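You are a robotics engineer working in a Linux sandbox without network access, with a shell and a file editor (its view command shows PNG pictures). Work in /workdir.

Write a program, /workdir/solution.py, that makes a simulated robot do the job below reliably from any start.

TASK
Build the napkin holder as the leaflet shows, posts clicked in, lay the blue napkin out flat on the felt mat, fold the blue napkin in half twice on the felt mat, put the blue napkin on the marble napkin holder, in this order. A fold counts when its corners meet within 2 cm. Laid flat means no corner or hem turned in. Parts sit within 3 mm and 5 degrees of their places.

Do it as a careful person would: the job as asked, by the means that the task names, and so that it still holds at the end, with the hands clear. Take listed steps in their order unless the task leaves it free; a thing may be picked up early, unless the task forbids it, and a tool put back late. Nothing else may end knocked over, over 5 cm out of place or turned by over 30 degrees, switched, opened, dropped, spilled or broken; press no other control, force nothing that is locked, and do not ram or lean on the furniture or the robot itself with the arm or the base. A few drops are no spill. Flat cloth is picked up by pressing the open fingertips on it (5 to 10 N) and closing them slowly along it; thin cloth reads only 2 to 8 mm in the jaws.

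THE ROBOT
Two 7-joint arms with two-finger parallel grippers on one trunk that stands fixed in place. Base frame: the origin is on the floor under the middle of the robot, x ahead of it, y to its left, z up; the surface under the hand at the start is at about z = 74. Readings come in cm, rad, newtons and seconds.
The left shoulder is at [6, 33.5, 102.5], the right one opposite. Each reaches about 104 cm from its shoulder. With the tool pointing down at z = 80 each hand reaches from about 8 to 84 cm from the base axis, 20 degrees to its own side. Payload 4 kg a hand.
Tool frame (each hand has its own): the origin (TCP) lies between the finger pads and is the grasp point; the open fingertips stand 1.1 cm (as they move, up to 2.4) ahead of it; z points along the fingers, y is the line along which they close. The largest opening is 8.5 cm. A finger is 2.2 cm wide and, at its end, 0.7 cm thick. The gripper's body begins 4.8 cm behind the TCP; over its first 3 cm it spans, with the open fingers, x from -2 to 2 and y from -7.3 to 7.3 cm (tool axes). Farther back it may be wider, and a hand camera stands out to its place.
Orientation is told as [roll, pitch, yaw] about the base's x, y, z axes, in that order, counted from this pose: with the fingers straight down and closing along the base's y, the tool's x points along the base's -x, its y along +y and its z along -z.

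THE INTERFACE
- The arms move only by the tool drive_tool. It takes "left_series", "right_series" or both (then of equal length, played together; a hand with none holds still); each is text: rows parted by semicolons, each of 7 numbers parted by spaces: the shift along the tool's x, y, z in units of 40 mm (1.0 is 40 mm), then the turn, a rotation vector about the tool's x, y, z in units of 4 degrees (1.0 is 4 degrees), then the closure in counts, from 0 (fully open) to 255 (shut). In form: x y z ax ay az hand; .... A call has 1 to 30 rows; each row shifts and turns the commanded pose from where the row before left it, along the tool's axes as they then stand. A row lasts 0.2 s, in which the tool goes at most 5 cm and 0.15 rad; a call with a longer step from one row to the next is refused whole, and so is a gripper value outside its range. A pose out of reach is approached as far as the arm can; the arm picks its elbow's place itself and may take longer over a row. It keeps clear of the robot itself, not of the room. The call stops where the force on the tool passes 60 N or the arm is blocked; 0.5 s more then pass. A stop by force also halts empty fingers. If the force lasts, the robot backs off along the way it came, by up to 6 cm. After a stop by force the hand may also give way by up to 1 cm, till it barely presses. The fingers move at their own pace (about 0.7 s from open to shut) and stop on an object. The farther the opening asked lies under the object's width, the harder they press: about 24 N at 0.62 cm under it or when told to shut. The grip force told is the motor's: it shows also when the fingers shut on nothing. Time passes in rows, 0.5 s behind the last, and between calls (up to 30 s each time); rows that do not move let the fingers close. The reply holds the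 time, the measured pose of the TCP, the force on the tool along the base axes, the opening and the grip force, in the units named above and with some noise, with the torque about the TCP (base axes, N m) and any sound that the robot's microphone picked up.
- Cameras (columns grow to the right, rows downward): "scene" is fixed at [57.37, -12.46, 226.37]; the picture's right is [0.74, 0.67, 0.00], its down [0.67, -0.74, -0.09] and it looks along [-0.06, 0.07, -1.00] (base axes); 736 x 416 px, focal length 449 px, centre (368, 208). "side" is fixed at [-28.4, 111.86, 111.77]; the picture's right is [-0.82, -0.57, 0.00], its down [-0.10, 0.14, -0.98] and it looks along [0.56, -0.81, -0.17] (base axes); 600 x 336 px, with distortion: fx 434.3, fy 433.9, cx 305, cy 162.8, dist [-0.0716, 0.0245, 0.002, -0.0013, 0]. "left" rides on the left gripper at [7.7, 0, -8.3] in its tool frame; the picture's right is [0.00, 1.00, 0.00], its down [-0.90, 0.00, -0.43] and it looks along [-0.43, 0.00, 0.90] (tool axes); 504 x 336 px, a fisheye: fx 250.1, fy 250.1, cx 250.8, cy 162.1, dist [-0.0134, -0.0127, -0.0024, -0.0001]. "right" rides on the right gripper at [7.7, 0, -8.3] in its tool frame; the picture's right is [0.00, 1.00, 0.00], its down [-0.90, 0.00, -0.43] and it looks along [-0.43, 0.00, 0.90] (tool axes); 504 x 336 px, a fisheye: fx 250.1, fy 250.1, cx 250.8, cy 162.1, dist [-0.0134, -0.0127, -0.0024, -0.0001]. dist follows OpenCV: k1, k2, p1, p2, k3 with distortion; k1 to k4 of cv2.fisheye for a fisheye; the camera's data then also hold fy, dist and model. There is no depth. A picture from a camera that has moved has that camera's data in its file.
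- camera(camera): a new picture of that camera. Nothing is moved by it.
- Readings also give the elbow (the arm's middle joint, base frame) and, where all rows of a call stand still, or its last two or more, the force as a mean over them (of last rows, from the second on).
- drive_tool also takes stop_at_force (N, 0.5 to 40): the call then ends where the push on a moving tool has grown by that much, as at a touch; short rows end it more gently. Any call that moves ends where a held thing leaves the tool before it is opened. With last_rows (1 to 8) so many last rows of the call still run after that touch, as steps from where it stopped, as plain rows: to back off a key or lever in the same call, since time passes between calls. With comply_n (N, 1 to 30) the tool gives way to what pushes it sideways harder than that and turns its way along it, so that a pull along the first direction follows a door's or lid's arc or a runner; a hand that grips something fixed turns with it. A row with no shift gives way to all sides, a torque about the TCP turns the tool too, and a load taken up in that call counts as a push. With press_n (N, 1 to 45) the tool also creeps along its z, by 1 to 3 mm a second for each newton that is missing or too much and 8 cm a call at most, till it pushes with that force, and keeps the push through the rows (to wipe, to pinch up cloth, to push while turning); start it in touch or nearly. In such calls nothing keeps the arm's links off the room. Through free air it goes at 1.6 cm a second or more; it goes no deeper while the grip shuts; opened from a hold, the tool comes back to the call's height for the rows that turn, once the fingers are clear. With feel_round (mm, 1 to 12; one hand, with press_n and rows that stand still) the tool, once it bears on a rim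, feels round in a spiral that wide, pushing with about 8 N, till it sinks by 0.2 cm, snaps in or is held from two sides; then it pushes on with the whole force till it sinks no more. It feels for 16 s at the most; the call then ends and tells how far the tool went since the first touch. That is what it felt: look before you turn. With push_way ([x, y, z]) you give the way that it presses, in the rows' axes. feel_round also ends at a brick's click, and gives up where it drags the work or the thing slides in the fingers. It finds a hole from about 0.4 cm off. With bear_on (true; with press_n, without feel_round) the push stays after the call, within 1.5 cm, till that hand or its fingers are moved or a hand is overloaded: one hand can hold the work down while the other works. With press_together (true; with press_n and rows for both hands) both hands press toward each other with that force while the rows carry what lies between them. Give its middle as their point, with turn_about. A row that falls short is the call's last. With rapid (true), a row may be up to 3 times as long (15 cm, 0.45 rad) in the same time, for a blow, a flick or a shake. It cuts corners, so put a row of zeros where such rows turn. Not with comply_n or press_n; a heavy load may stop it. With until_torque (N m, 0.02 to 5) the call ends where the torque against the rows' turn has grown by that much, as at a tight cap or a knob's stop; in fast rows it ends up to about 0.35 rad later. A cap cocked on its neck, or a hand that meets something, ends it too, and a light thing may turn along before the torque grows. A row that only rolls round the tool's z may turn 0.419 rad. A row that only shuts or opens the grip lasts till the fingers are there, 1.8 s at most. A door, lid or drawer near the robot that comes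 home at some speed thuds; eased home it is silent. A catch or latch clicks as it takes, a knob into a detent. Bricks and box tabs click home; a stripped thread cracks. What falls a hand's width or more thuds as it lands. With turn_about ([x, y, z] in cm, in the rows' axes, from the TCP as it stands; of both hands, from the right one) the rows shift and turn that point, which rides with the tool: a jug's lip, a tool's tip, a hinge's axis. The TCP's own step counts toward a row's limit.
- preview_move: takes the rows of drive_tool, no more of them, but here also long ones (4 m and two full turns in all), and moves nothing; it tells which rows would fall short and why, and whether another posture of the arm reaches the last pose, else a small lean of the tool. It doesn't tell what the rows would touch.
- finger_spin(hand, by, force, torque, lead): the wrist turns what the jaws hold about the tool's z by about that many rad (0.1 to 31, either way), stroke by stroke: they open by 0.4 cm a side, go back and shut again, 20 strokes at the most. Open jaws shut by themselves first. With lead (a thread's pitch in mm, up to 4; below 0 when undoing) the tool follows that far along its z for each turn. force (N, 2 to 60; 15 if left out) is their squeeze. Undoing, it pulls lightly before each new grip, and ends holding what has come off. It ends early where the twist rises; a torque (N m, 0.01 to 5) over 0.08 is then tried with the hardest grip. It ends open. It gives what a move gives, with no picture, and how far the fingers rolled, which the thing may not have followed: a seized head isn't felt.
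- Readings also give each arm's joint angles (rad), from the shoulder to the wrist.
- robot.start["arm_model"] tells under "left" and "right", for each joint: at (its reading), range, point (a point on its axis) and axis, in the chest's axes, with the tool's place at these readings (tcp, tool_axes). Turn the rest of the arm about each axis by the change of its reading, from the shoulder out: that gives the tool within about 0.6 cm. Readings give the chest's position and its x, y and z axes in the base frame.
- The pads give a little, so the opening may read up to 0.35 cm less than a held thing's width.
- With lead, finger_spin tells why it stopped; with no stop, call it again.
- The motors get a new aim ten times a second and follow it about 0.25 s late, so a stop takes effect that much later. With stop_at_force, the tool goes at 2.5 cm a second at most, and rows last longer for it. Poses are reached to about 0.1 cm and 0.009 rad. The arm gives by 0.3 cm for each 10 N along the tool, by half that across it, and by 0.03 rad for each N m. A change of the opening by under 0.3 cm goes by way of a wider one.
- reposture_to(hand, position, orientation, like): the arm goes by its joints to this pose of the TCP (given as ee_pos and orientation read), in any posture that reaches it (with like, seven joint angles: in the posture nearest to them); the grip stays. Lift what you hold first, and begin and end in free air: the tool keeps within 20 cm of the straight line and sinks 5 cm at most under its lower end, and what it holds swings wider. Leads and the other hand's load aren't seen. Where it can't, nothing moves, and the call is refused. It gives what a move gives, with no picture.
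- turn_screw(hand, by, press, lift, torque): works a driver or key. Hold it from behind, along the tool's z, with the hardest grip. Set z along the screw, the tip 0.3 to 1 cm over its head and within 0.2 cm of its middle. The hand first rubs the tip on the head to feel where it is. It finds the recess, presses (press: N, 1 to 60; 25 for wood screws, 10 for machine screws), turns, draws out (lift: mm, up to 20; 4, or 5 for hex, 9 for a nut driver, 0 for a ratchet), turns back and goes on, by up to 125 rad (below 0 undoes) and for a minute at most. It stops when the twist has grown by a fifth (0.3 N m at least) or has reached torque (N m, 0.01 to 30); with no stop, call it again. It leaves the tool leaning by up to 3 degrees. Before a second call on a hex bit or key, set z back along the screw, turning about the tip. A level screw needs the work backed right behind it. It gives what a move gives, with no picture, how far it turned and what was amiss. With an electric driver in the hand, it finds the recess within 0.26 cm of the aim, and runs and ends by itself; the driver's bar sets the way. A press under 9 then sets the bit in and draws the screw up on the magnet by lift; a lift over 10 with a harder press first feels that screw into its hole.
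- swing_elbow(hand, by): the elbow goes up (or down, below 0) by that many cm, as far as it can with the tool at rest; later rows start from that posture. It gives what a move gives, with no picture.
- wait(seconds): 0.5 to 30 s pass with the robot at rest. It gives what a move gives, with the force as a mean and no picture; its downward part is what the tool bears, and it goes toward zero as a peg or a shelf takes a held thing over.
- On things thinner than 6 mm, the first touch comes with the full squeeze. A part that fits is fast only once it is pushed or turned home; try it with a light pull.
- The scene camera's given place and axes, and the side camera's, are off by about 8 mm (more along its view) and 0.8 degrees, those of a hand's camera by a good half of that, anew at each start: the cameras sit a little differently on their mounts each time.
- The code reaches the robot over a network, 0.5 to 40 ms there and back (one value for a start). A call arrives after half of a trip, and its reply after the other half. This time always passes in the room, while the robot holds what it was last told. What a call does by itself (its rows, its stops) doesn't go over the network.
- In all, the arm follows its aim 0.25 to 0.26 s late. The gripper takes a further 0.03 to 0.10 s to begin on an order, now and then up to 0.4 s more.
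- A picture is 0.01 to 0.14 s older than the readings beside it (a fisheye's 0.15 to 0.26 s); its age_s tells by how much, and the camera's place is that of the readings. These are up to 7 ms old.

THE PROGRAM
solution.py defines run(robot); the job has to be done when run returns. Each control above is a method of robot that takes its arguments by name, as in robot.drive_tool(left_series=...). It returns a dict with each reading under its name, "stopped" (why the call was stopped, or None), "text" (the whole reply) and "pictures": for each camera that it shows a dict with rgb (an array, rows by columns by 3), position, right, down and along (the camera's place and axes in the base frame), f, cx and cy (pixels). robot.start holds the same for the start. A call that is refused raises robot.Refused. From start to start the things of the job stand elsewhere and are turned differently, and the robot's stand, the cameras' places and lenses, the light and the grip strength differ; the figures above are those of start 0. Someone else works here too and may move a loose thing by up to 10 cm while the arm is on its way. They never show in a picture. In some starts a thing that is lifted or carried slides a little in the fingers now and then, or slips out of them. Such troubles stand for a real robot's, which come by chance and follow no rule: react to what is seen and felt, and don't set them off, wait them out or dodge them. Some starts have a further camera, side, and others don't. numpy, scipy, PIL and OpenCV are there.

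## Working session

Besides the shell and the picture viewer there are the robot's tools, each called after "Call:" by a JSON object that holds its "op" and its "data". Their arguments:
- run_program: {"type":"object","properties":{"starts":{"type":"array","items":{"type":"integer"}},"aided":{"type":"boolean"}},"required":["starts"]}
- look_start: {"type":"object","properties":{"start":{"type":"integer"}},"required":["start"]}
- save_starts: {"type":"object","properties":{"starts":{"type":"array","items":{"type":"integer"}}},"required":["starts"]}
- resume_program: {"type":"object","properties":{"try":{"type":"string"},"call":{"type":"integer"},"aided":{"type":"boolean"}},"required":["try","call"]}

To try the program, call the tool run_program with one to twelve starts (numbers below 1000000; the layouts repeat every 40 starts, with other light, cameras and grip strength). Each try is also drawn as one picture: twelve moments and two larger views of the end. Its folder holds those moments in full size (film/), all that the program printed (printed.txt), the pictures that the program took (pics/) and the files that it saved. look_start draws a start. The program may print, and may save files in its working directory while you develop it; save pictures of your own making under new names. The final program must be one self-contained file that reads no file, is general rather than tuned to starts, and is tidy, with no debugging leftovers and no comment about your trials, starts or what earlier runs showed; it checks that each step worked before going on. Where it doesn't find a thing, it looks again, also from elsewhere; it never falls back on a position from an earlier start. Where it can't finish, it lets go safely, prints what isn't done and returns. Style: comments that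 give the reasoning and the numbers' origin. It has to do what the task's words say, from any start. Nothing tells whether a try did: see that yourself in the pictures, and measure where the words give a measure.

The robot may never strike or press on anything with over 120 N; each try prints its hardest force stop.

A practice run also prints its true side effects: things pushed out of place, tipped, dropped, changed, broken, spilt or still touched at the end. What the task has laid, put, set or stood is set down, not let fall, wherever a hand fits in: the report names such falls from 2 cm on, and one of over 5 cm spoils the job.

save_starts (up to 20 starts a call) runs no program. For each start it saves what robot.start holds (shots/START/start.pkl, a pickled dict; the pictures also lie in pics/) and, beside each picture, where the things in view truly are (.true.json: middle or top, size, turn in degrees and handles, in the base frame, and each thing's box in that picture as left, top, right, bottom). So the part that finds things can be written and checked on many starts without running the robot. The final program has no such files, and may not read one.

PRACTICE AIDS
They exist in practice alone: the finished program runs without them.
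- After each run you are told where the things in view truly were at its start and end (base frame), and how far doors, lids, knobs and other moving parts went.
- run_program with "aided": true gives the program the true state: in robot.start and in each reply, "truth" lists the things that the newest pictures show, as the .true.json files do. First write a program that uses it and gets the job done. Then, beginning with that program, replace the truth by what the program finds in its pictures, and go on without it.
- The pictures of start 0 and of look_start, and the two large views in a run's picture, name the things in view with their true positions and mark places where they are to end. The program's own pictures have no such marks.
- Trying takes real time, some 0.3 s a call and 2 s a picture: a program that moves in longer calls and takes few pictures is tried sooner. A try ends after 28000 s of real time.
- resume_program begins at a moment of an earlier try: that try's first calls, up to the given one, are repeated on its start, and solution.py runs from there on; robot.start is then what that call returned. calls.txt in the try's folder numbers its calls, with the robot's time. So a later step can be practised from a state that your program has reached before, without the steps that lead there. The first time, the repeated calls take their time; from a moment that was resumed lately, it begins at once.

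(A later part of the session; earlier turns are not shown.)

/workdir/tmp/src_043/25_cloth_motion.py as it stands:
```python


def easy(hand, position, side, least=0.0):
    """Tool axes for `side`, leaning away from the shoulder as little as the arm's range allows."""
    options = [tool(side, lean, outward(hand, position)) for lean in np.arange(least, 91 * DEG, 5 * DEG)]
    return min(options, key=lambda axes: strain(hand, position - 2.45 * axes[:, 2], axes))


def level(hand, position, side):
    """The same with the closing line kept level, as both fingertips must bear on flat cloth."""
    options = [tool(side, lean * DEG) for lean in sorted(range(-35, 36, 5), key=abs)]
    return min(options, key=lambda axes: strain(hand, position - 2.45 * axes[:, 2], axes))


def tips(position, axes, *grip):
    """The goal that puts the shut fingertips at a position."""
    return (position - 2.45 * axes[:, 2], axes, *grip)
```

View /workdir/tmp/a.png

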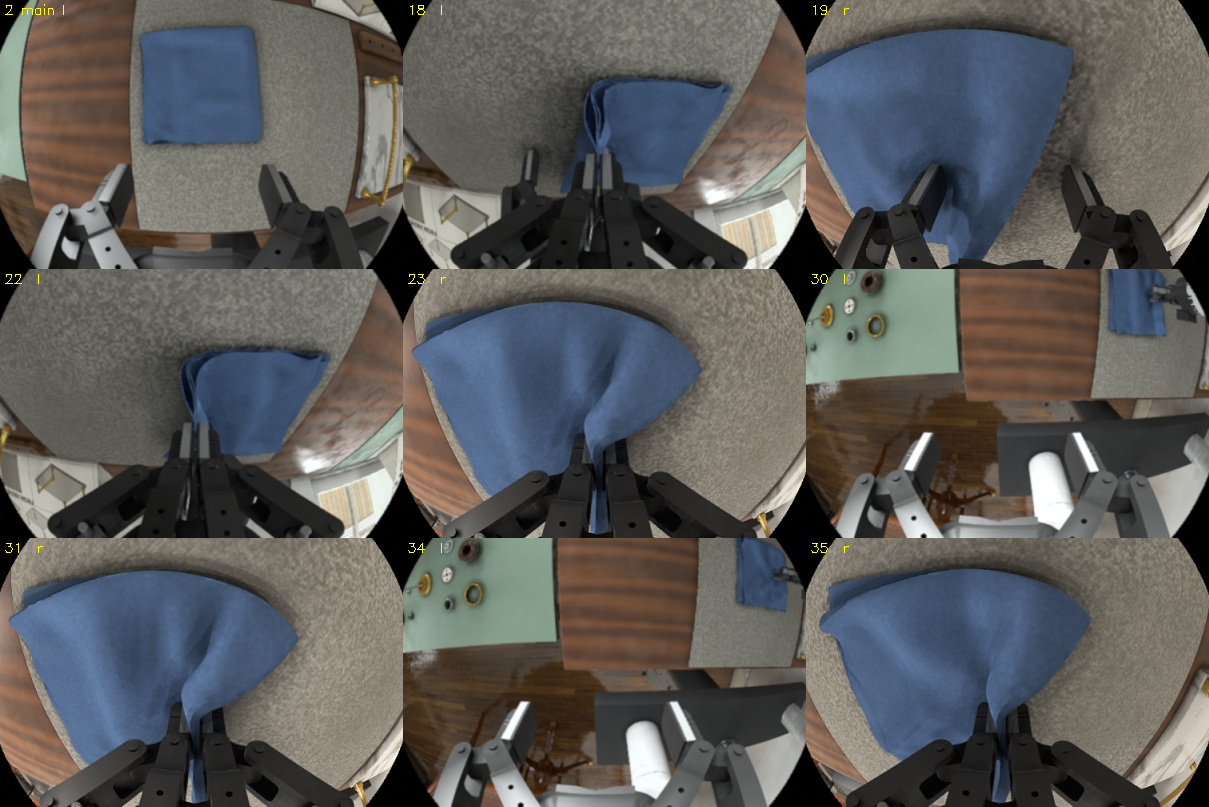

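```bash
cd /workdir && wc -l src/*.py dev/*.py dev/*.sh && cat src/10_head.py src/20_motion.py src/25_cloth_motion.py
```

```text
    78 src/10_head.py
   213 src/20_motion.py
    21 src/25_cloth_motion.py
   188 src/30_vision.py
   227 src/35_parts.py
    83 src/37_outline.py
   116 src/40_work.py
   304 src/50_holder.py
   375 src/60_spread.py
   166 src/70_fold.py
    78 dev/_x.py
     3 dev/ap.py
    48 dev/base0.py
   120 dev/c0.py
    46 dev/c1.py
    28 dev/c10.py
    29 dev/c11.py
    22 dev/c12.py
    36 dev/c13.py
    30 dev/c14.py
    17 dev/c15.py
    19 dev/c16.py
    24 dev/c17.py
    30 dev/c18.py
    15 dev/c19.py
    40 dev/c2.py
    24 dev/c20.py
    26 dev/c21.py
    11 dev/c22.py
    43 dev/c23.py
    20 dev/c24.py
    38 dev/c25.py
    27 dev/c26.py
    43 dev/c3.py
    30 dev/c4.py
    28 dev/c5.py
    48 dev/c6.py
    24 dev/c7.py
    30 dev/c8.py
    10 dev/c9.py
    43 dev/e1.py
    66 dev/e2.py
    47 dev/ld.py
     3 dev/m1.py
     9 dev/m2.py
     9 dev/m3.py
    41 dev/m4.py
     6 dev/m5.py
    67 dev/m6.py
    24 dev/m7.py
    50 dev/mock.py
    17 dev/mont.py
     9 dev/ov.py
    74 dev/spy.py
     8 dev/t2.py
    17 dev/t3.py
    25 dev/t_cal.py
    24 dev/t_parts.py
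    18 dev/tp.py
     2 dev/B.sh
    15 dev/R.sh
     9 dev/X.sh
     2 dev/b.sh
     2 dev/lg.sh
     3 dev/n.sh
     7 dev/v.sh
     6 dev/vz.sh
  3361 total
"""Build the napkin holder, lay the napkin flat, fold it twice and put it on the holder.

Lengths are in cm and angles in rad, in the robot's base frame, unless a name says otherwise.
"""
import itertools
import math
from collections import namedtuple
from functools import cached_property

import cv2
import numpy as np
from scipy import ndimage
from scipy.optimize import least_squares, minimize
from scipy.spatial.transform import Rotation

HANDS = ("left", "right")
UP = np.array([0.0, 0.0, 1.0])
DEG = math.pi / 180

TABLE_Z = 74.0
MAT_Z = 74.5


class Failed(Exception):
    """A step cannot be finished."""


def unit(v):
    v = np.asarray(v, float)
    return v / max(np.linalg.norm(v), 1e-9)


def norm(v):
    return float(np.linalg.norm(v))


def wrap(angle, period=2 * math.pi):
    return (angle + period / 2) % period - period / 2


def heading(v):
    return math.atan2(v[1], v[0])


def way(angle):
    return np.array([math.cos(angle), math.sin(angle)])


def left_of(v):
    return np.array([-v[1], v[0]])


def at(xy, z):
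    return np.array([xy[0], xy[1], z], float)


def turn(vector):
    return Rotation.from_rotvec(vector).as_matrix()


def turn_between(a, b):
    """The rotation vector, in base axes, that takes orientation a to b."""
    return Rotation.from_matrix(b @ a.T).as_rotvec()


class Frame:
    """A place and a heading on the table."""

    def __init__(self, middle, yaw=0.0):
        self.middle, self.yaw = np.array(middle[:2], float), yaw
        self.ahead, self.left = way(yaw), left_of(way(yaw))

    def place(self, ahead, left):
        return self.middle + self.ahead * ahead + self.left * left

    def local(self, xy):
        return (np.asarray(xy)[..., :2] - self.middle) @ np.array([self.ahead, self.left]).T


# ---------------------------------------------------------------------------------------------
# Motion
# ---------------------------------------------------------------------------------------------

FINGERS_DOWN = np.diag([-1.0, 1.0, -1.0])
SHOULDER = {"left": np.array([6.0, 33.5, 102.5]), "right": np.array([6.0, -33.5, 102.5])}
UPPER_ARM, FOREARM, HAND_LENGTH = 42.1, 31.5, 31.0  # from the joint points of arm_model
ROW_SHIFT, ROW_TURN = 4.8, 0.145  # a little under what a row may do
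GIVE = np.array([0.015, 0.015, 0.03])  # cm for each N along the tool's axes


def tool(side, lean=0.0, toward=None):
    """Tool axes with the fingers down and the camera on the side that has the heading `side`.

    The fingers then lean by `lean` toward the heading `toward`. By default that is the camera's
    side, which keeps the closing line level.
    """
    axes = turn(UP * (side - math.pi)) @ FINGERS_DOWN
    return turn(-at(left_of(way(side if toward is None else toward)), 0) * lean) @ axes


def arm_shape(hand, position, axes):
    """Shoulder-to-wrist distance, wrist bend and wrist twist of the arm with its elbow up.

    The twist is 0 with the camera opposite the elbow; the last joint ends at +-175 degrees of it.
    """
    line = position - HAND_LENGTH * axes[:, 2] - SHOULDER[hand]
    stretch = norm(line)
    along = line / stretch
    span = min(stretch, UPPER_ARM + FOREARM - 0.1)
    foot = (UPPER_ARM ** 2 - FOREARM ** 2 + span ** 2) / (2 * span)
    elbow = along * foot + unit(UP - along * along[2]) * math.sqrt(max(UPPER_ARM ** 2 - foot ** 2, 0))
    forearm = axes.T @ unit(along * span - elbow)
    return stretch, math.acos(np.clip(forearm[2], -1, 1)), math.atan2(forearm[1], forearm[0])


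def strain(hand, position, axes):
    """How far a pose lies outside the range in which the arm moves freely; 0 inside it."""
    stretch, bend, twist = arm_shape(hand, position, axes)
    return (max(0, stretch - 70.0) + max(0, 29.0 - stretch)
            + max(0, bend - 106 * DEG) * 20 + max(0, 20 * DEG - bend) * 20
            + max(0, abs(twist) - 155 * DEG) * 20)


def outward(hand, position):
    return heading(np.asarray(position[:2]) - SHOULDER[hand][:2])


def grip_for(opening):
    """Closure counts for an opening in cm (measured with empty fingers)."""
    return int(round(np.interp(opening, [0.0, 0.4, 1.8, 4.52, 8.5], [255, 240, 200, 120, 0])))


class Arms:
    """Drives the hands to poses given in the base frame."""

    def __init__(self, robot):
        self.robot = robot
        self.state = robot.start
        self.aim = {hand: self.pose(hand) for hand in HANDS}
        self.grip = {hand: grip_for(self.opening(hand)) if self.opening(hand) > 1.6 else 255 for hand in HANDS}

    def pose(self, hand):
        axes = Rotation.from_euler("xyz", self.state[hand + "_orientation"]).as_matrix() @ FINGERS_DOWN
        return np.array(self.state[hand + "_ee_pos"], float), axes

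    def position(self, hand):
        return self.pose(hand)[0]

    def opening(self, hand):
        return self.state[hand + "_opening"]

    def force(self, hand):
        return np.array(self.state[hand + "_ft_force"], float)

    def play(self, paths, **options):
        """Run rows through the poses {hand: [(position, axes, grip), ...]}; True if not stopped."""
        series = {}
        for hand, path in paths.items():
            position, axes = self.aim[hand]
            series[hand] = []
            for new_position, new_axes, grip in path:
                shift = axes.T @ (new_position - position) / 4.0
                spin = axes.T @ turn_between(axes, new_axes) / (4 * DEG)
                series[hand].append(" ".join("%.4f" % v for v in (*shift, *spin)) + " %d" % grip)
                position, axes = new_position, new_axes
        count = len(next(iter(series.values())))
        for first in range(0, count, 30):
            last = min(first + 30, count)
            self.state = self.robot.drive_tool(
                **{hand + "_series": ";".join(rows[first:last]) for hand, rows in series.items()}, **options)
            for hand, path in paths.items():
                self.aim[hand], self.grip[hand] = path[last - 1][:2], path[last - 1][2]
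            # The robot keeps its commanded pose from call to call, but moves it at a stop, while it
            # presses and where a row falls short. The measured pose and the arm's give then tell it.
            moved = self.state["stopped"] or "press_n" in options or "out of reach" in self.state["text"]
            for hand in paths:
                position, axes = self.pose(hand)
                force = axes.T @ self.force(hand)
                if norm(force) > 3:
                    position = position - axes @ (force * GIVE)
                off = norm(position - self.aim[hand][0]) > 0.3 or norm(turn_between(axes, self.aim[hand][1])) > 0.02
                if moved or (off and norm(force) < 4):
                    self.aim[hand] = (position, axes)
            if self.state["stopped"]:
                return False
        return True

    def line(self, hand, start, goal):
        """A pose as a function of 0..1 on a straight way, and its length, swing and roll.

        The hand rolls the way round that keeps the last joint off its ends.
        """
        (p, a), (q, b) = start, goal
        cross = np.cross(a[:, 2], b[:, 2])
        swing = unit(cross) * math.atan2(norm(cross), a[:, 2] @ b[:, 2])
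        rest = (turn(swing) @ a).T @ b
        roll = math.atan2(rest[1, 0], rest[0, 0])

        def pose(s, roll):
            return p + (q - p) * s, turn(swing * s) @ a @ turn(UP * roll * s)

        def wound(roll):
            twist = np.unwrap([arm_shape(hand, *pose(s, roll))[2] for s in np.linspace(0, 1, 17)])
            if start is self.aim[hand]:
                joint = self.state[hand + "_joint angles"][6] * (1 if hand == "right" else -1)
                twist += 2 * math.pi * round((joint - twist[0]) / (2 * math.pi))
            return max(abs(twist[-1]), 175 * DEG) + 0.01 * abs(roll)

        if abs(roll) > 0.1:
            roll = min(roll, roll - math.copysign(2 * math.pi, roll), key=wound)
        return (lambda s: pose(s, roll)), norm(q - p), norm(swing), abs(roll)

    def move(self, goals, speed=20.0, rest=0, **options):
        """Move straight to {hand: (position, axes[, grip])}; a list of such goals is a way through them.

        None keeps a value. The speed is in cm/s; `rest` rows that stand still are added.
        """
        goals = goals if isinstance(goals, list) else [goals]
        paths = {hand: [] for hand in goals[0]}
        poses = {hand: self.aim[hand] for hand in paths}
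        grips = {hand: self.grip[hand] for hand in paths}
        for goal in goals:
            lines, count = {}, 1
            for hand, (position, axes, *grip) in goal.items():
                end = (poses[hand][0] if position is None else np.array(position, float),
                       poses[hand][1] if axes is None else axes)
                lines[hand], length, swing, roll = self.line(hand, poses[hand], end)
                rows = max(length / min(speed * 0.2, ROW_SHIFT), math.hypot(swing, roll) / ROW_TURN)
                count = max(count, math.ceil(rows - 1e-6))
                poses[hand], grips[hand] = end, grip[0] if grip else grips[hand]
            for hand, pose in lines.items():
                paths[hand] += [(*pose(k / count), grips[hand]) for k in range(1, count + 1)]
        return self.play({hand: path + path[-1:] * rest for hand, path in paths.items()}, **options)

    def go(self, hand, position=None, axes=None, grip=None, **options):
        return self.move({hand: (position, axes) if grip is None else (position, axes, grip)}, **options)

    def shift(self, hand, by, **options):
        return self.go(hand, self.aim[hand][0] + by, **options)

    def settle(self, hand, position, axes, speed=10.0):
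        """Go to a pose and take out most of the 1 mm and half degree that the joints' play leaves."""
        if not self.go(hand, position, axes, speed=speed):
            return False
        for _ in range(3):
            now, now_axes = self.pose(hand)
            error, twist = position - now, turn_between(now_axes, axes)
            if norm(error[:2]) < 0.07 and abs(error[2]) < 0.15 and norm(twist) < 0.005:
                break
            aim, aim_axes = self.aim[hand]
            self.go(hand, aim + 0.6 * error, turn(0.6 * twist) @ aim_axes)
        return True

    def tool_pose(self, hand, angles):
        """Forward kinematics from the arm model in the start readings."""
        model = self.robot.start["arm_model"][hand]
        position, axes = np.array(model["tcp"], float), np.array(model["tool_axes"], float).T
        for k in reversed(range(7)):
            swing, point = turn(unit(model["axis"][k]) * (angles[k] - model["at"][k])), np.array(model["point"][k])
            position, axes = point + swing @ (position - point), swing @ axes
        return position + self.state["chest position"], axes

    def straighten(self, hand, swivel, within=0.15):
        """Set the arm's third joint, which swings the elbow, while the tool stays where it is.

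        Rows leave that joint nearly as it is, so the posture then holds for the moves that follow.
        """
        angles = np.array(self.state[hand + "_joint angles"], float)
        if abs(angles[2] - swivel) < within:
            return
        position, axes = self.pose(hand)

        def miss(q, third):
            p, a = self.tool_pose(hand, q)
            return np.r_[p - position, 30 * turn_between(a, axes), 30 * (q[2] - third)]

        for third in np.linspace(angles[2], swivel, 5)[1:]:
            angles = least_squares(miss, angles, args=(third,)).x
        try:
            self.state = self.robot.reposture_to(
                hand=hand, position=self.state[hand + "_ee_pos"], orientation=self.state[hand + "_orientation"],
                like=[float(wrap(q)) for q in angles])
        except self.robot.Refused:
            self.state = self.robot.swing_elbow(hand=hand, by=20)
        self.aim[hand] = self.pose(hand)

    def heard(self, sound):
        return any(line.startswith("heard") and sound in line for line in self.state["text"].split("\n"))

    def wait(self, seconds):
        self.state = self.robot.wait(seconds=seconds)

def tilt(axes, toward, angle):
    """The same tool with its fingers leaning by a further angle toward a level direction."""
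    return turn(-at(left_of(toward), 0) * angle) @ axes


def easy(hand, position, side):
    """Tool axes for `side`, leaning from or toward the shoulder as little as the arm's range allows."""
    options = [tool(side, lean * DEG, outward(hand, position)) for lean in sorted(range(-30, 91, 5), key=abs)]
    return min(options, key=lambda axes: strain(hand, *tips(position, axes)))


def level(hand, position, side):
    """The same with the closing line kept level, as both fingertips must bear on flat cloth."""
    options = [tool(side, lean * DEG) for lean in sorted(range(-35, 36, 5), key=abs)]
    return min(options, key=lambda axes: strain(hand, *tips(position, axes)))


def tips(position, axes, *grip):
    """The goal that puts the shut fingertips at a position."""
    return (position - 2.45 * axes[:, 2], axes, *grip)
```

```bash
cd /workdir && cat src/60_spread.py
```

```text
# ---------------------------------------------------------------------------------------------
# Handling the napkin
# ---------------------------------------------------------------------------------------------

PINCH = 3.6  # opening from which flat cloth buckles up into a ridge that the jaws can hold
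INSET = 3.4  # so far from the tip of a square corner, both open fingertips stand well on cloth
# The knuckles, the finger links and the camera's housing, in the tool's axes.
HAND_HULL = np.array([(x, y * side, z) for side in (-1, 1)
                      for x, y, z in ((-2, 7.3, -4.8), (2, 7.3, -4.8), (0, 4.5, -1), (10.5, 2.5, -7))])
Pinch = namedtuple("Pinch", "cost xy axes side")


class Cloth:
    """What the hands can do with cloth."""

    def __init__(self, bench):
        self.bench, self.arms, self.mat = bench, bench.arms, bench.mat
        self.side = {}  # for each hand that holds cloth: its camera's side, counted from the way the cloth runs
        self.inset = {}  # and how far from the corner it took hold

    def holds(self, hand):
        """Thin cloth reads 0.8 to 8 mm, empty jaws under 0.3 mm."""
        return hand in self.side and 0.045 < self.arms.opening(hand) < 1.6

    def overview(self, hand, xy, z=116):
        """The napkin's outline, looked for from elsewhere too if it isn't seen whole at the given place."""
        bench, mat = self.bench, self.mat
        bench.rise(hand, 88)
        self.arms.straighten(hand, SWIVEL[hand], 0.6)
        for place in (xy, mat.place(2, 25 if hand == "left" else -5), mat.place(8, 5)):
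            views = [bench.look_at(hand, at(place, MAT_Z), z, mat.yaw, 20 * DEG, 0)]
            outline = find_napkin(views, mat.place(2, 3), (32, 54), MAT_Z + 0.2)
            if outline and len(outline.cut):
                views.append(bench.look_at(hand, at((place + outline.cut.mean(0)) / 2, MAT_Z), z, mat.yaw, 20 * DEG))
                outline = find_napkin(views, mat.place(2, 3), (32, 54), MAT_Z + 0.2)
            if outline and outline.share > 0.08:
                note('OUTLINE', outline.share, mat.local(outline.box.middle), outline.size, outline.box.yaw / DEG, outline.dent, [round(c.angle / DEG) for c in outline.corners], napkin())  # DEV
                return outline
        raise Failed("the napkin was not found")

    def cramped(self, position, axes):
        """How deep the hand would reach into the space of the holder's rails and posts."""
        points = position + HAND_HULL @ axes.T
        depth = np.c_[SOCKET_OFF + 1.6 - np.abs(self.bench.holder.local(points)), RAIL_SEATED_Z + 2 - points[:, 2]]
        return max(0.0, depth.min(1).max())

    def pinch_pose(self, hand, corner, goal, inset=INSET):
        """Where and how to pinch a corner: across its middle line, with both fingertips on cloth.

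        `goal` is the place that the corner is to go to, and the heading of the cloth from it there.
        Where the arm's range or the holder forbid that pose, the hand turns from it and reaches in deeper.
        """
        turning = wrap(goal[1] - heading(corner.inward)) - outward(hand, goal[0]) + outward(hand, corner.xy)
        options = []
        for half in (0, math.pi):
            for off in np.array([0, 25, -25, 50, -50, 90]) * DEG:
                side = heading(corner.inward) + half + off
                xy = corner.xy + corner.inward * (inset + 0.7 * abs(math.sin(off)))
                pose = tips(at(xy, MAT_Z), level(hand, at(xy, MAT_Z), side))
                wound = wrap(side - outward(hand, xy))
                cost = (self.bench.trouble(hand, *pose) + 5 * self.cramped(*pose) + abs(off) + 0.1 * half
                        + 4 * max(0, max(abs(wound), abs(wound + turning)) - 135 * DEG))
                options.append(Pinch(cost, xy, pose[1], half + off))
        return min(options, key=lambda option: option.cost)

    def close_look(self, hand, corner, goal):
        """The same corner seen from close by, or None if the napkin is no longer there."""
        floor = self.bench.floor(corner.xy)
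        side = heading(self.pinch_pose(hand, corner, goal).axes[:, 0])
        self.bench.rise(hand, 86)
        view = self.bench.look_at(hand, at(corner.xy + corner.inward, floor), 88, side, 10 * DEG, 0)
        outline = find_napkin([view], corner.xy, 10, floor + 0.25)
        if outline is None:
            return None
        near = [other for other in outline.corners if norm(other.xy - corner.xy) < 2.5]
        if near:
            return min(near, key=lambda other: norm(other.xy - corner.xy))
        return corner if outline.covers(corner.xy + corner.inward * INSET)[0] else None

    def hover(self, spots, grip, height):
        """Bring the fingertips over {hand: (xy, axes)}, straight down for the last part."""
        floors = {hand: self.bench.floor(xy) for hand, (xy, _) in spots.items()}
        for hand in spots:
            self.bench.rise(hand, floors[hand] + 6)
        for above, speed in ((6.0, 20), (height, 10)):
            self.arms.move({hand: tips(at(xy, floors[hand] + above), axes, grip)
                            for hand, (xy, axes) in spots.items()}, speed=speed)

    def pinch(self, spots, force=8, drift=np.zeros(3)):
        """Press the open fingertips on the cloth at {hand: (xy, axes)} and close them slowly.

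        The hand moves by `drift` as they close, so that one finger can stay where it is.
        """
        arms = self.arms
        self.hover(spots, grip_for(PINCH), 1.6)
        for hand in spots:
            arms.shift(hand, -UP * 2.8, speed=3, stop_at_force=3)
        steps = np.r_[0, 0, np.linspace(0, 1, 9), 1]  # smaller steps would go by way of wider openings
        arms.play({hand: [(arms.aim[hand][0] + drift * k, arms.aim[hand][1], grip_for(PINCH * (1 - k))) for k in steps]
                   for hand in spots}, press_n=force)
        arms.move({hand: (arms.position(hand) + UP * 0.3, None) for hand in spots}, rest=2)
        note('PINCHED', {hand[0]: arms.opening(hand) for hand in spots})  # DEV

    def take_corners(self, corners, goals):
        """Pinch {hand: corner}, again and deeper where the jaws stay empty. True if all hold cloth."""
        for deeper in (0.0, 0.7, 1.3):
            spots = {}
            for hand in [hand for hand in corners if not self.holds(hand)]:
                corner = self.close_look(hand, corners[hand], goals[hand])
                note('CORNER', hand, corner and (corner.xy.round(1).tolist(), round(heading(corner.inward) / DEG), round(corner.angle / DEG)), corner and corner_off(corner.xy))  # DEV
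                if corner is None:
                    return False
                _, xy, axes, self.side[hand] = self.pinch_pose(hand, corner, goals[hand], INSET + deeper)
                spots[hand], self.inset[hand] = (xy, axes), norm(xy - corner.xy)
                self.arms.go(hand, *tips(at(xy, 84), axes, grip_for(PINCH)))
            self.pinch(spots)
            if all(map(self.holds, corners)):
                return True
        return False

    def fingertips(self, hand):
        position, axes = self.arms.pose(hand)
        return position + 2.45 * axes[:, 2]

    def runs(self, hand):
        """The heading in which the cloth runs from the hand that holds it."""
        axes = self.arms.aim[hand][1]
        upright = turn(unit(np.cross(axes[:, 2], -UP)) * math.acos(np.clip(-axes[2, 2], -1, 1))) @ axes
        return heading(upright[:, 0]) - self.side[hand]

    def span(self):
        return norm((self.fingertips("left") - self.fingertips("right"))[:2])

    def follow(self, goals, speed, rest=0):
        """Move through goals with cloth in the hands; False if it is lost."""
        return self.arms.move(goals, speed=speed, rest=rest) and all(map(self.holds, goals[0]))

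    def carry(self, ways, speed=15, rest=0):
        """The same for [{hand: (place of the fingertips, heading of the cloth from them)}]."""
        return self.follow([{hand: tips(position, easy(hand, position, runs + self.side[hand]))
                             for hand, (position, runs) in goal.items()} for goal in ways], speed, rest)

    def let_go(self):
        """Put down what the hands hold, open them and lift them off."""
        arms, mat = self.arms, self.mat
        hanging = [hand for hand in HANDS if self.holds(hand) and self.fingertips(hand)[2] > MAT_Z + 3]
        if len(hanging) == 1:
            hand, other = hanging[0], HANDS[hanging[0] == "left"]
            self.release([other])
            self.bench.park(other)
            now, runs = self.fingertips(hand), self.runs(hand)
            high = max(now[2], 95) if mat.local(now)[0] > -15 and mat.local(now)[1] > -15 else 126  # clear of edge and rails
            self.carry([{hand: (position, runs)} for position in
                        (at(now, high), at(mat.place(0, 0), high), at(mat.place(0, 8), MAT_Z + 3))])
        elif hanging:
            middle = (self.fingertips("left") + self.fingertips("right")) / 2
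            back = mat.place(*np.clip(mat.local(middle), (-5, 0), (5, 20))) - middle[:2]
            arms.move([{hand: (arms.aim[hand][0] + at(back, down), None) for hand in HANDS}
                       for down in (0, MAT_Z + 3 - middle[2])], speed=12)
        self.release(HANDS)

    def release(self, hands):
        """Open the hands that are shut and lift them off."""
        arms = self.arms
        hands = [hand for hand in hands if self.side.pop(hand, None) is not None]
        if hands:
            arms.move({hand: (None, None, grip_for(PINCH)) for hand in hands}, rest=1)
            self.lift_off(hands)

    def lift_off(self, hands):
        self.arms.move({hand: (self.bench.above(hand, self.arms.aim[hand][0][2] + 7), None) for hand in hands}, speed=12)


# ---------------------------------------------------------------------------------------------
# Laying the napkin out
# ---------------------------------------------------------------------------------------------

class Track(Frame):
    """A way along which both hands draw the napkin down, from `first` to `last`.

    `handed` is 1 if the left hand goes on its left side, else -1.
    """

    def __init__(self, middle, yaw, first, last, handed):
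        super().__init__(middle, yaw)
        self.first, self.last, self.handed = first, last, handed

    def hold(self, hand, ahead=0.0, span=EDGE, runs=135 * DEG):
        """Where a hand is on this way, and the heading of the cloth from it."""
        side = SIDE[hand] * self.handed
        return self.place(ahead, side * span / 2), self.yaw - side * runs


class Spreader(Cloth):
    """Hanging cloth sorts itself: its lowest tip is a true corner, and that trails when the cloth is
    drawn down over the table. So any grip gives one corner, the two grips together give its neighbour,
    and two neighbours open the whole napkin."""

    def __init__(self, bench):
        super().__init__(bench)
        mat = self.mat
        # Away from the robot, the napkin ends in the middle of the mat, after a few cm of drag. Toward
        # the robot there is no room for that, so the near hem is turned and drawn to the left instead.
        self.forward = Track(mat.middle, mat.yaw, -21, 15.4, 1)
        self.leftward = Track(mat.middle, mat.yaw + math.pi / 2, -13, 27, -1)
        self.backward = Track(mat.place(0, 13), mat.yaw + math.pi, -20, 13, -1)

    def spread(self):
        """Work on the napkin till it lies flat on the mat; returns its outline."""
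        bench, mat = self.bench, self.mat
        bench.park("right")
        outline, held_at, smoothed, stuck = self.overview("left", mat.place(0, 15)), [], 0, 0
        for _ in range(ROUNDS):
            if self.is_flat(outline):
                return outline
            hem = None
            try:
                if smoothed < 2 and self.nearly_flat(outline):
                    smoothed += 1
                    self.smooth(outline)
                else:
                    hem, smoothed = self.best_hem(outline, held_at) if stuck < 2 else None, 0
                    done = self.lay_by_hem(*hem) if hem else self.unravel(outline)
                    note('DONE', done, self.bench.robot.n)  # DEV
                    held_at = [self.fingertips(hand)[:2] for hand in HANDS] if done else []
            except bench.robot.Refused:
                held_at = []
            self.let_go()
            bench.park("right")
            outline = self.overview("left", mat.place(-4, 2))
            stuck = stuck + 1 if hem and outline.share < 0.7 else 0
        raise Failed("the napkin does not lie flat")

    def is_flat(self, outline):
        """A corner turned in is blunt and shortens a diagonal; a hem turned in dents a side or takes from the area."""
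        diagonal = min(norm(outline.end(1, side) - outline.end(-1, -side)) for side in (-1, 1))
        on_mat = np.all(np.abs(self.mat.local(outline.rim)) < MAT_HALF - 0.5)
        note('FLAT?', outline.share, diagonal, outline.dent, on_mat)  # DEV
        sharp = sum(75 * DEG < corner.angle < 103 * DEG for corner in outline.corners) == 4
        return on_mat and sharp and outline.share > 0.96 and diagonal > EDGE * math.sqrt(2) - 2.4 and outline.dent < 0.8

    def nearly_flat(self, outline):
        """Whether each corner lies open and within a short slide of its place."""
        for signs in itertools.product((-1, 1), repeat=2):
            end = outline.end(*signs)
            if norm(self.mat.local(end) - np.array(signs) * EDGE / 2) > 5.5 or not any(
                    norm(corner.xy - end) < 1.5 and 55 * DEG < corner.angle < 112 * DEG for corner in outline.corners):
                return False
        return outline.share > 0.84

    def smooth(self, outline):
        """Slide the corners out to those of a true square with shut fingertips, which draws out the slack."""
        arms, mat = self.arms, self.mat
        off = mat.local(outline.box.middle)
        middle = np.clip(off, -1.0, 1.0)
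        first = -1 if off[0] > 0 else 1  # pull the napkin toward the mat's middle rather than push it
        for ahead in (first, -first):
            if ahead != first:
                self.bench.park("right")
                outline = self.overview("left", mat.place(-4, 0))
            spots, slides = {}, {}
            for hand in HANDS:
                signs = np.array([ahead, SIDE[hand]])
                end = outline.end(*signs)
                xy = end + unit(outline.cells[np.linalg.norm(outline.cells - end, axis=1) < 5].mean(0) - end) * 2.8
                slides[hand] = at(mat.place(*(middle + signs * EDGE / 2)) - end, 0)
                spots[hand] = (xy, easy(hand, at(xy + slides[hand][:2] / 2, MAT_Z), mat.yaw + 60 * DEG))
            self.bench.rise("right", 92)
            arms.move({hand: tips(at(xy, 88), axes, 255) for hand, (xy, axes) in spots.items()})
            self.hover(spots, 255, 1.5)
            for hand in HANDS:
                arms.shift(hand, -UP * 2.5, speed=3, stop_at_force=2)
            arms.move({hand: (arms.aim[hand][0] + slides[hand], None) for hand in HANDS}, speed=4, press_n=3)
            self.lift_off(HANDS)

    def best_hem(self, outline, held_at):
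        """Two corners that look like the ends of one hem, by hand, and the track to lay them down on.

        Those last held are the least likely to lie open. The same face stays up on either track, so
        that the pinched corners don't roll over.
        """
        options = []
        for a, b in itertools.permutations(filter(self.can_pinch, outline.corners), 2):
            moving = left_of(unit(b.xy - a.xy))  # from the cloth across the hem; seen this way, a lies on the left
            if 27 < norm(b.xy - a.xy) < 39.5 and np.mean((outline.cells - a.xy) @ moving > 2) < 0.06:
                track = self.forward if abs(wrap(heading(moving) - self.mat.yaw)) < 112 * DEG else self.leftward
                corners = dict(zip(HANDS, (a, b)[::track.handed]))
                cost = abs(norm(b.xy - a.xy) - EDGE + 1) / 4
                for hand, corner in corners.items():
                    cost += (abs(corner.angle - 90 * DEG) / (20 * DEG) + 0.6 * any(norm(corner.xy - xy) < 7 for xy in held_at)
                             + 0.5 * self.pinch_pose(hand, corner, track.hold(hand)).cost)
                options.append((cost, corners, track))
        return min(options, key=lambda option: option[0])[1:] if options and outline.share > 0.46 else None

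    def can_pinch(self, corner):
        """Whether both fingers find a level table under this corner: a finger jams on the mat's edge."""
        spot = corner.xy + corner.inward * INSET
        ahead, left = self.mat.local(spot)
        floors = {self.bench.floor(spot + left_of(corner.inward) * k * 2.3 + corner.inward * j)
                  for k in (-1, 1) for j in (-1, 1)}
        return len(floors) == 1 and -19.5 < ahead < 24 and -20 < left < 48.5

    def unravel(self, outline):
        """From any heap to a napkin laid down by two neighbouring corners."""
        mat, bench = self.mat, self.bench
        ends = [corner for corner in outline.corners if self.can_pinch(corner) and corner.angle < 115 * DEG]
        corner = max(ends, key=lambda corner: norm(corner.xy - outline.middle), default=None)
        corner = corner or Corner(outline.middle, -mat.left, math.pi)
        for tries_left in (2, 1, 0):
            if not (self.take_corners({"left": corner}, {"left": (mat.place(0, 15), mat.yaw - math.pi / 2)})
                    and self.lay_by_one()):
                return False
            outline = self.overview("right", mat.place(-5, 8), 108)
            held = self.fingertips("left")[:2]
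            corner = outline.tip(unit(outline.middle - held))
            span = norm(corner.xy - held) - INSET
            note('SINGLE', span, corner.angle / DEG, corner_off(corner.xy), corner_off(held))  # DEV
            if self.can_pinch(corner) and (span > 34 and 60 * DEG < corner.angle < 110 * DEG or not tries_left):
                break
            self.release(["left"])
            bench.park("right")
        else:
            return False
        if not self.take_corners({"right": corner}, {"right": self.forward.hold("right")}):
            return False
        # The farthest that a corner of a square can hang below a chord that starts at its neighbour.
        if not self.draw_down(self.backward, self.span() - 1, min(EDGE ** 2 / (self.span() + 3), EDGE - 2), 90 * DEG):
            return False
        self.release(["left"])
        corner = self.overview("left", mat.place(0, 18), 108).tip(mat.ahead)
        # Two layers may lie there; set well inside the hems, the fingers take the upper one alone.
        return (self.take_corners({"left": corner}, {"left": self.forward.hold("left")})
                and self.lay_out(self.forward))

    def lay_by_one(self):
        """Let the napkin hang from the left hand and draw it out to the left, with 14 cm of drag."""
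        mat, runs = self.mat, self.mat.yaw - math.pi / 2
        ahead = max(-6.0, 50 - mat.middle[0])
        up = [at(self.fingertips("left"), 98), at(mat.place(ahead, 12), 124), at(mat.place(ahead, -15), 127)]
        down = [at(mat.place(ahead, left), MAT_Z + height) for left, height in ((-2, 47), (14, 35), (45, 3.5), (49, 1.5))]
        return (self.carry([{"left": (position, runs)} for position in up], speed=20, rest=3)
                and self.carry([{"left": (position, runs)} for position in down]))

    def draw_down(self, track, span, hang, runs):
        """Lift the napkin between both hands till it hangs free, and lay it down along a track."""
        def both(frame, ahead, height, span):
            holds = {hand: frame.hold(hand, ahead, span, runs) for hand in HANDS}
            return {hand: (at(xy, MAT_Z + height), cloth) for hand, (xy, cloth) in holds.items()}

        now = {hand: self.fingertips(hand)[:2] for hand in HANDS}
        middle = (now["left"] + now["right"]) / 2
        turned = wrap(heading((now["left"] - now["right"]) * track.handed) - math.pi / 2 - track.yaw)
        slack = min(self.span(), span) - 2
        lift = {hand: (at(now[hand] + unit(middle - now[hand]), MAT_Z + 10), self.runs(hand)) for hand in HANDS}
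        # It swings round over the middle of the mat, away from the leaflet and the rails.
        over = self.mat.place(*np.clip(self.mat.local(middle), (-6, 4), (2, 20)))
        up = [both(Track(place, track.yaw + turned * k, 0, 0, track.handed), 0, hang * height, slack)
              for place, k, height in (((middle + over) / 2, 0.8, 0.6), (over, 0.4, 0.9), (over, 0.0, 1.05))]
        up.append(both(track, track.first, hang + 2.5, span))
        travel = min(hang, track.last - track.first - 1)
        down = [both(track, track.first + travel * k, hang * (1 - k) + 0.7, span) for k in (0, 0.25, 0.5, 0.75, 1)]
        return (all(map(self.holds, HANDS)) and self.carry([lift] + up, rest=3)
                and self.carry(down + [both(track, track.last, 0.7, span)], speed=12))

    def lay_by_hem(self, corners, track):
        self.bench.rise("left", 90)
        return self.take_corners(corners, {hand: track.hold(hand) for hand in HANDS}) and self.lay_out(track)

    def lay_out(self, track):
        """The pinches gather some cloth, and a hem pulled tighter than this slips out of them."""
        span = min(self.span() + 1.5, EDGE - sum(self.inset.values()) / math.sqrt(2) - 0.2)
        note('LAY', round(track.yaw / DEG), self.span(), span)  # DEV
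        return self.draw_down(track, span, EDGE - 3, 135 * DEG)
```

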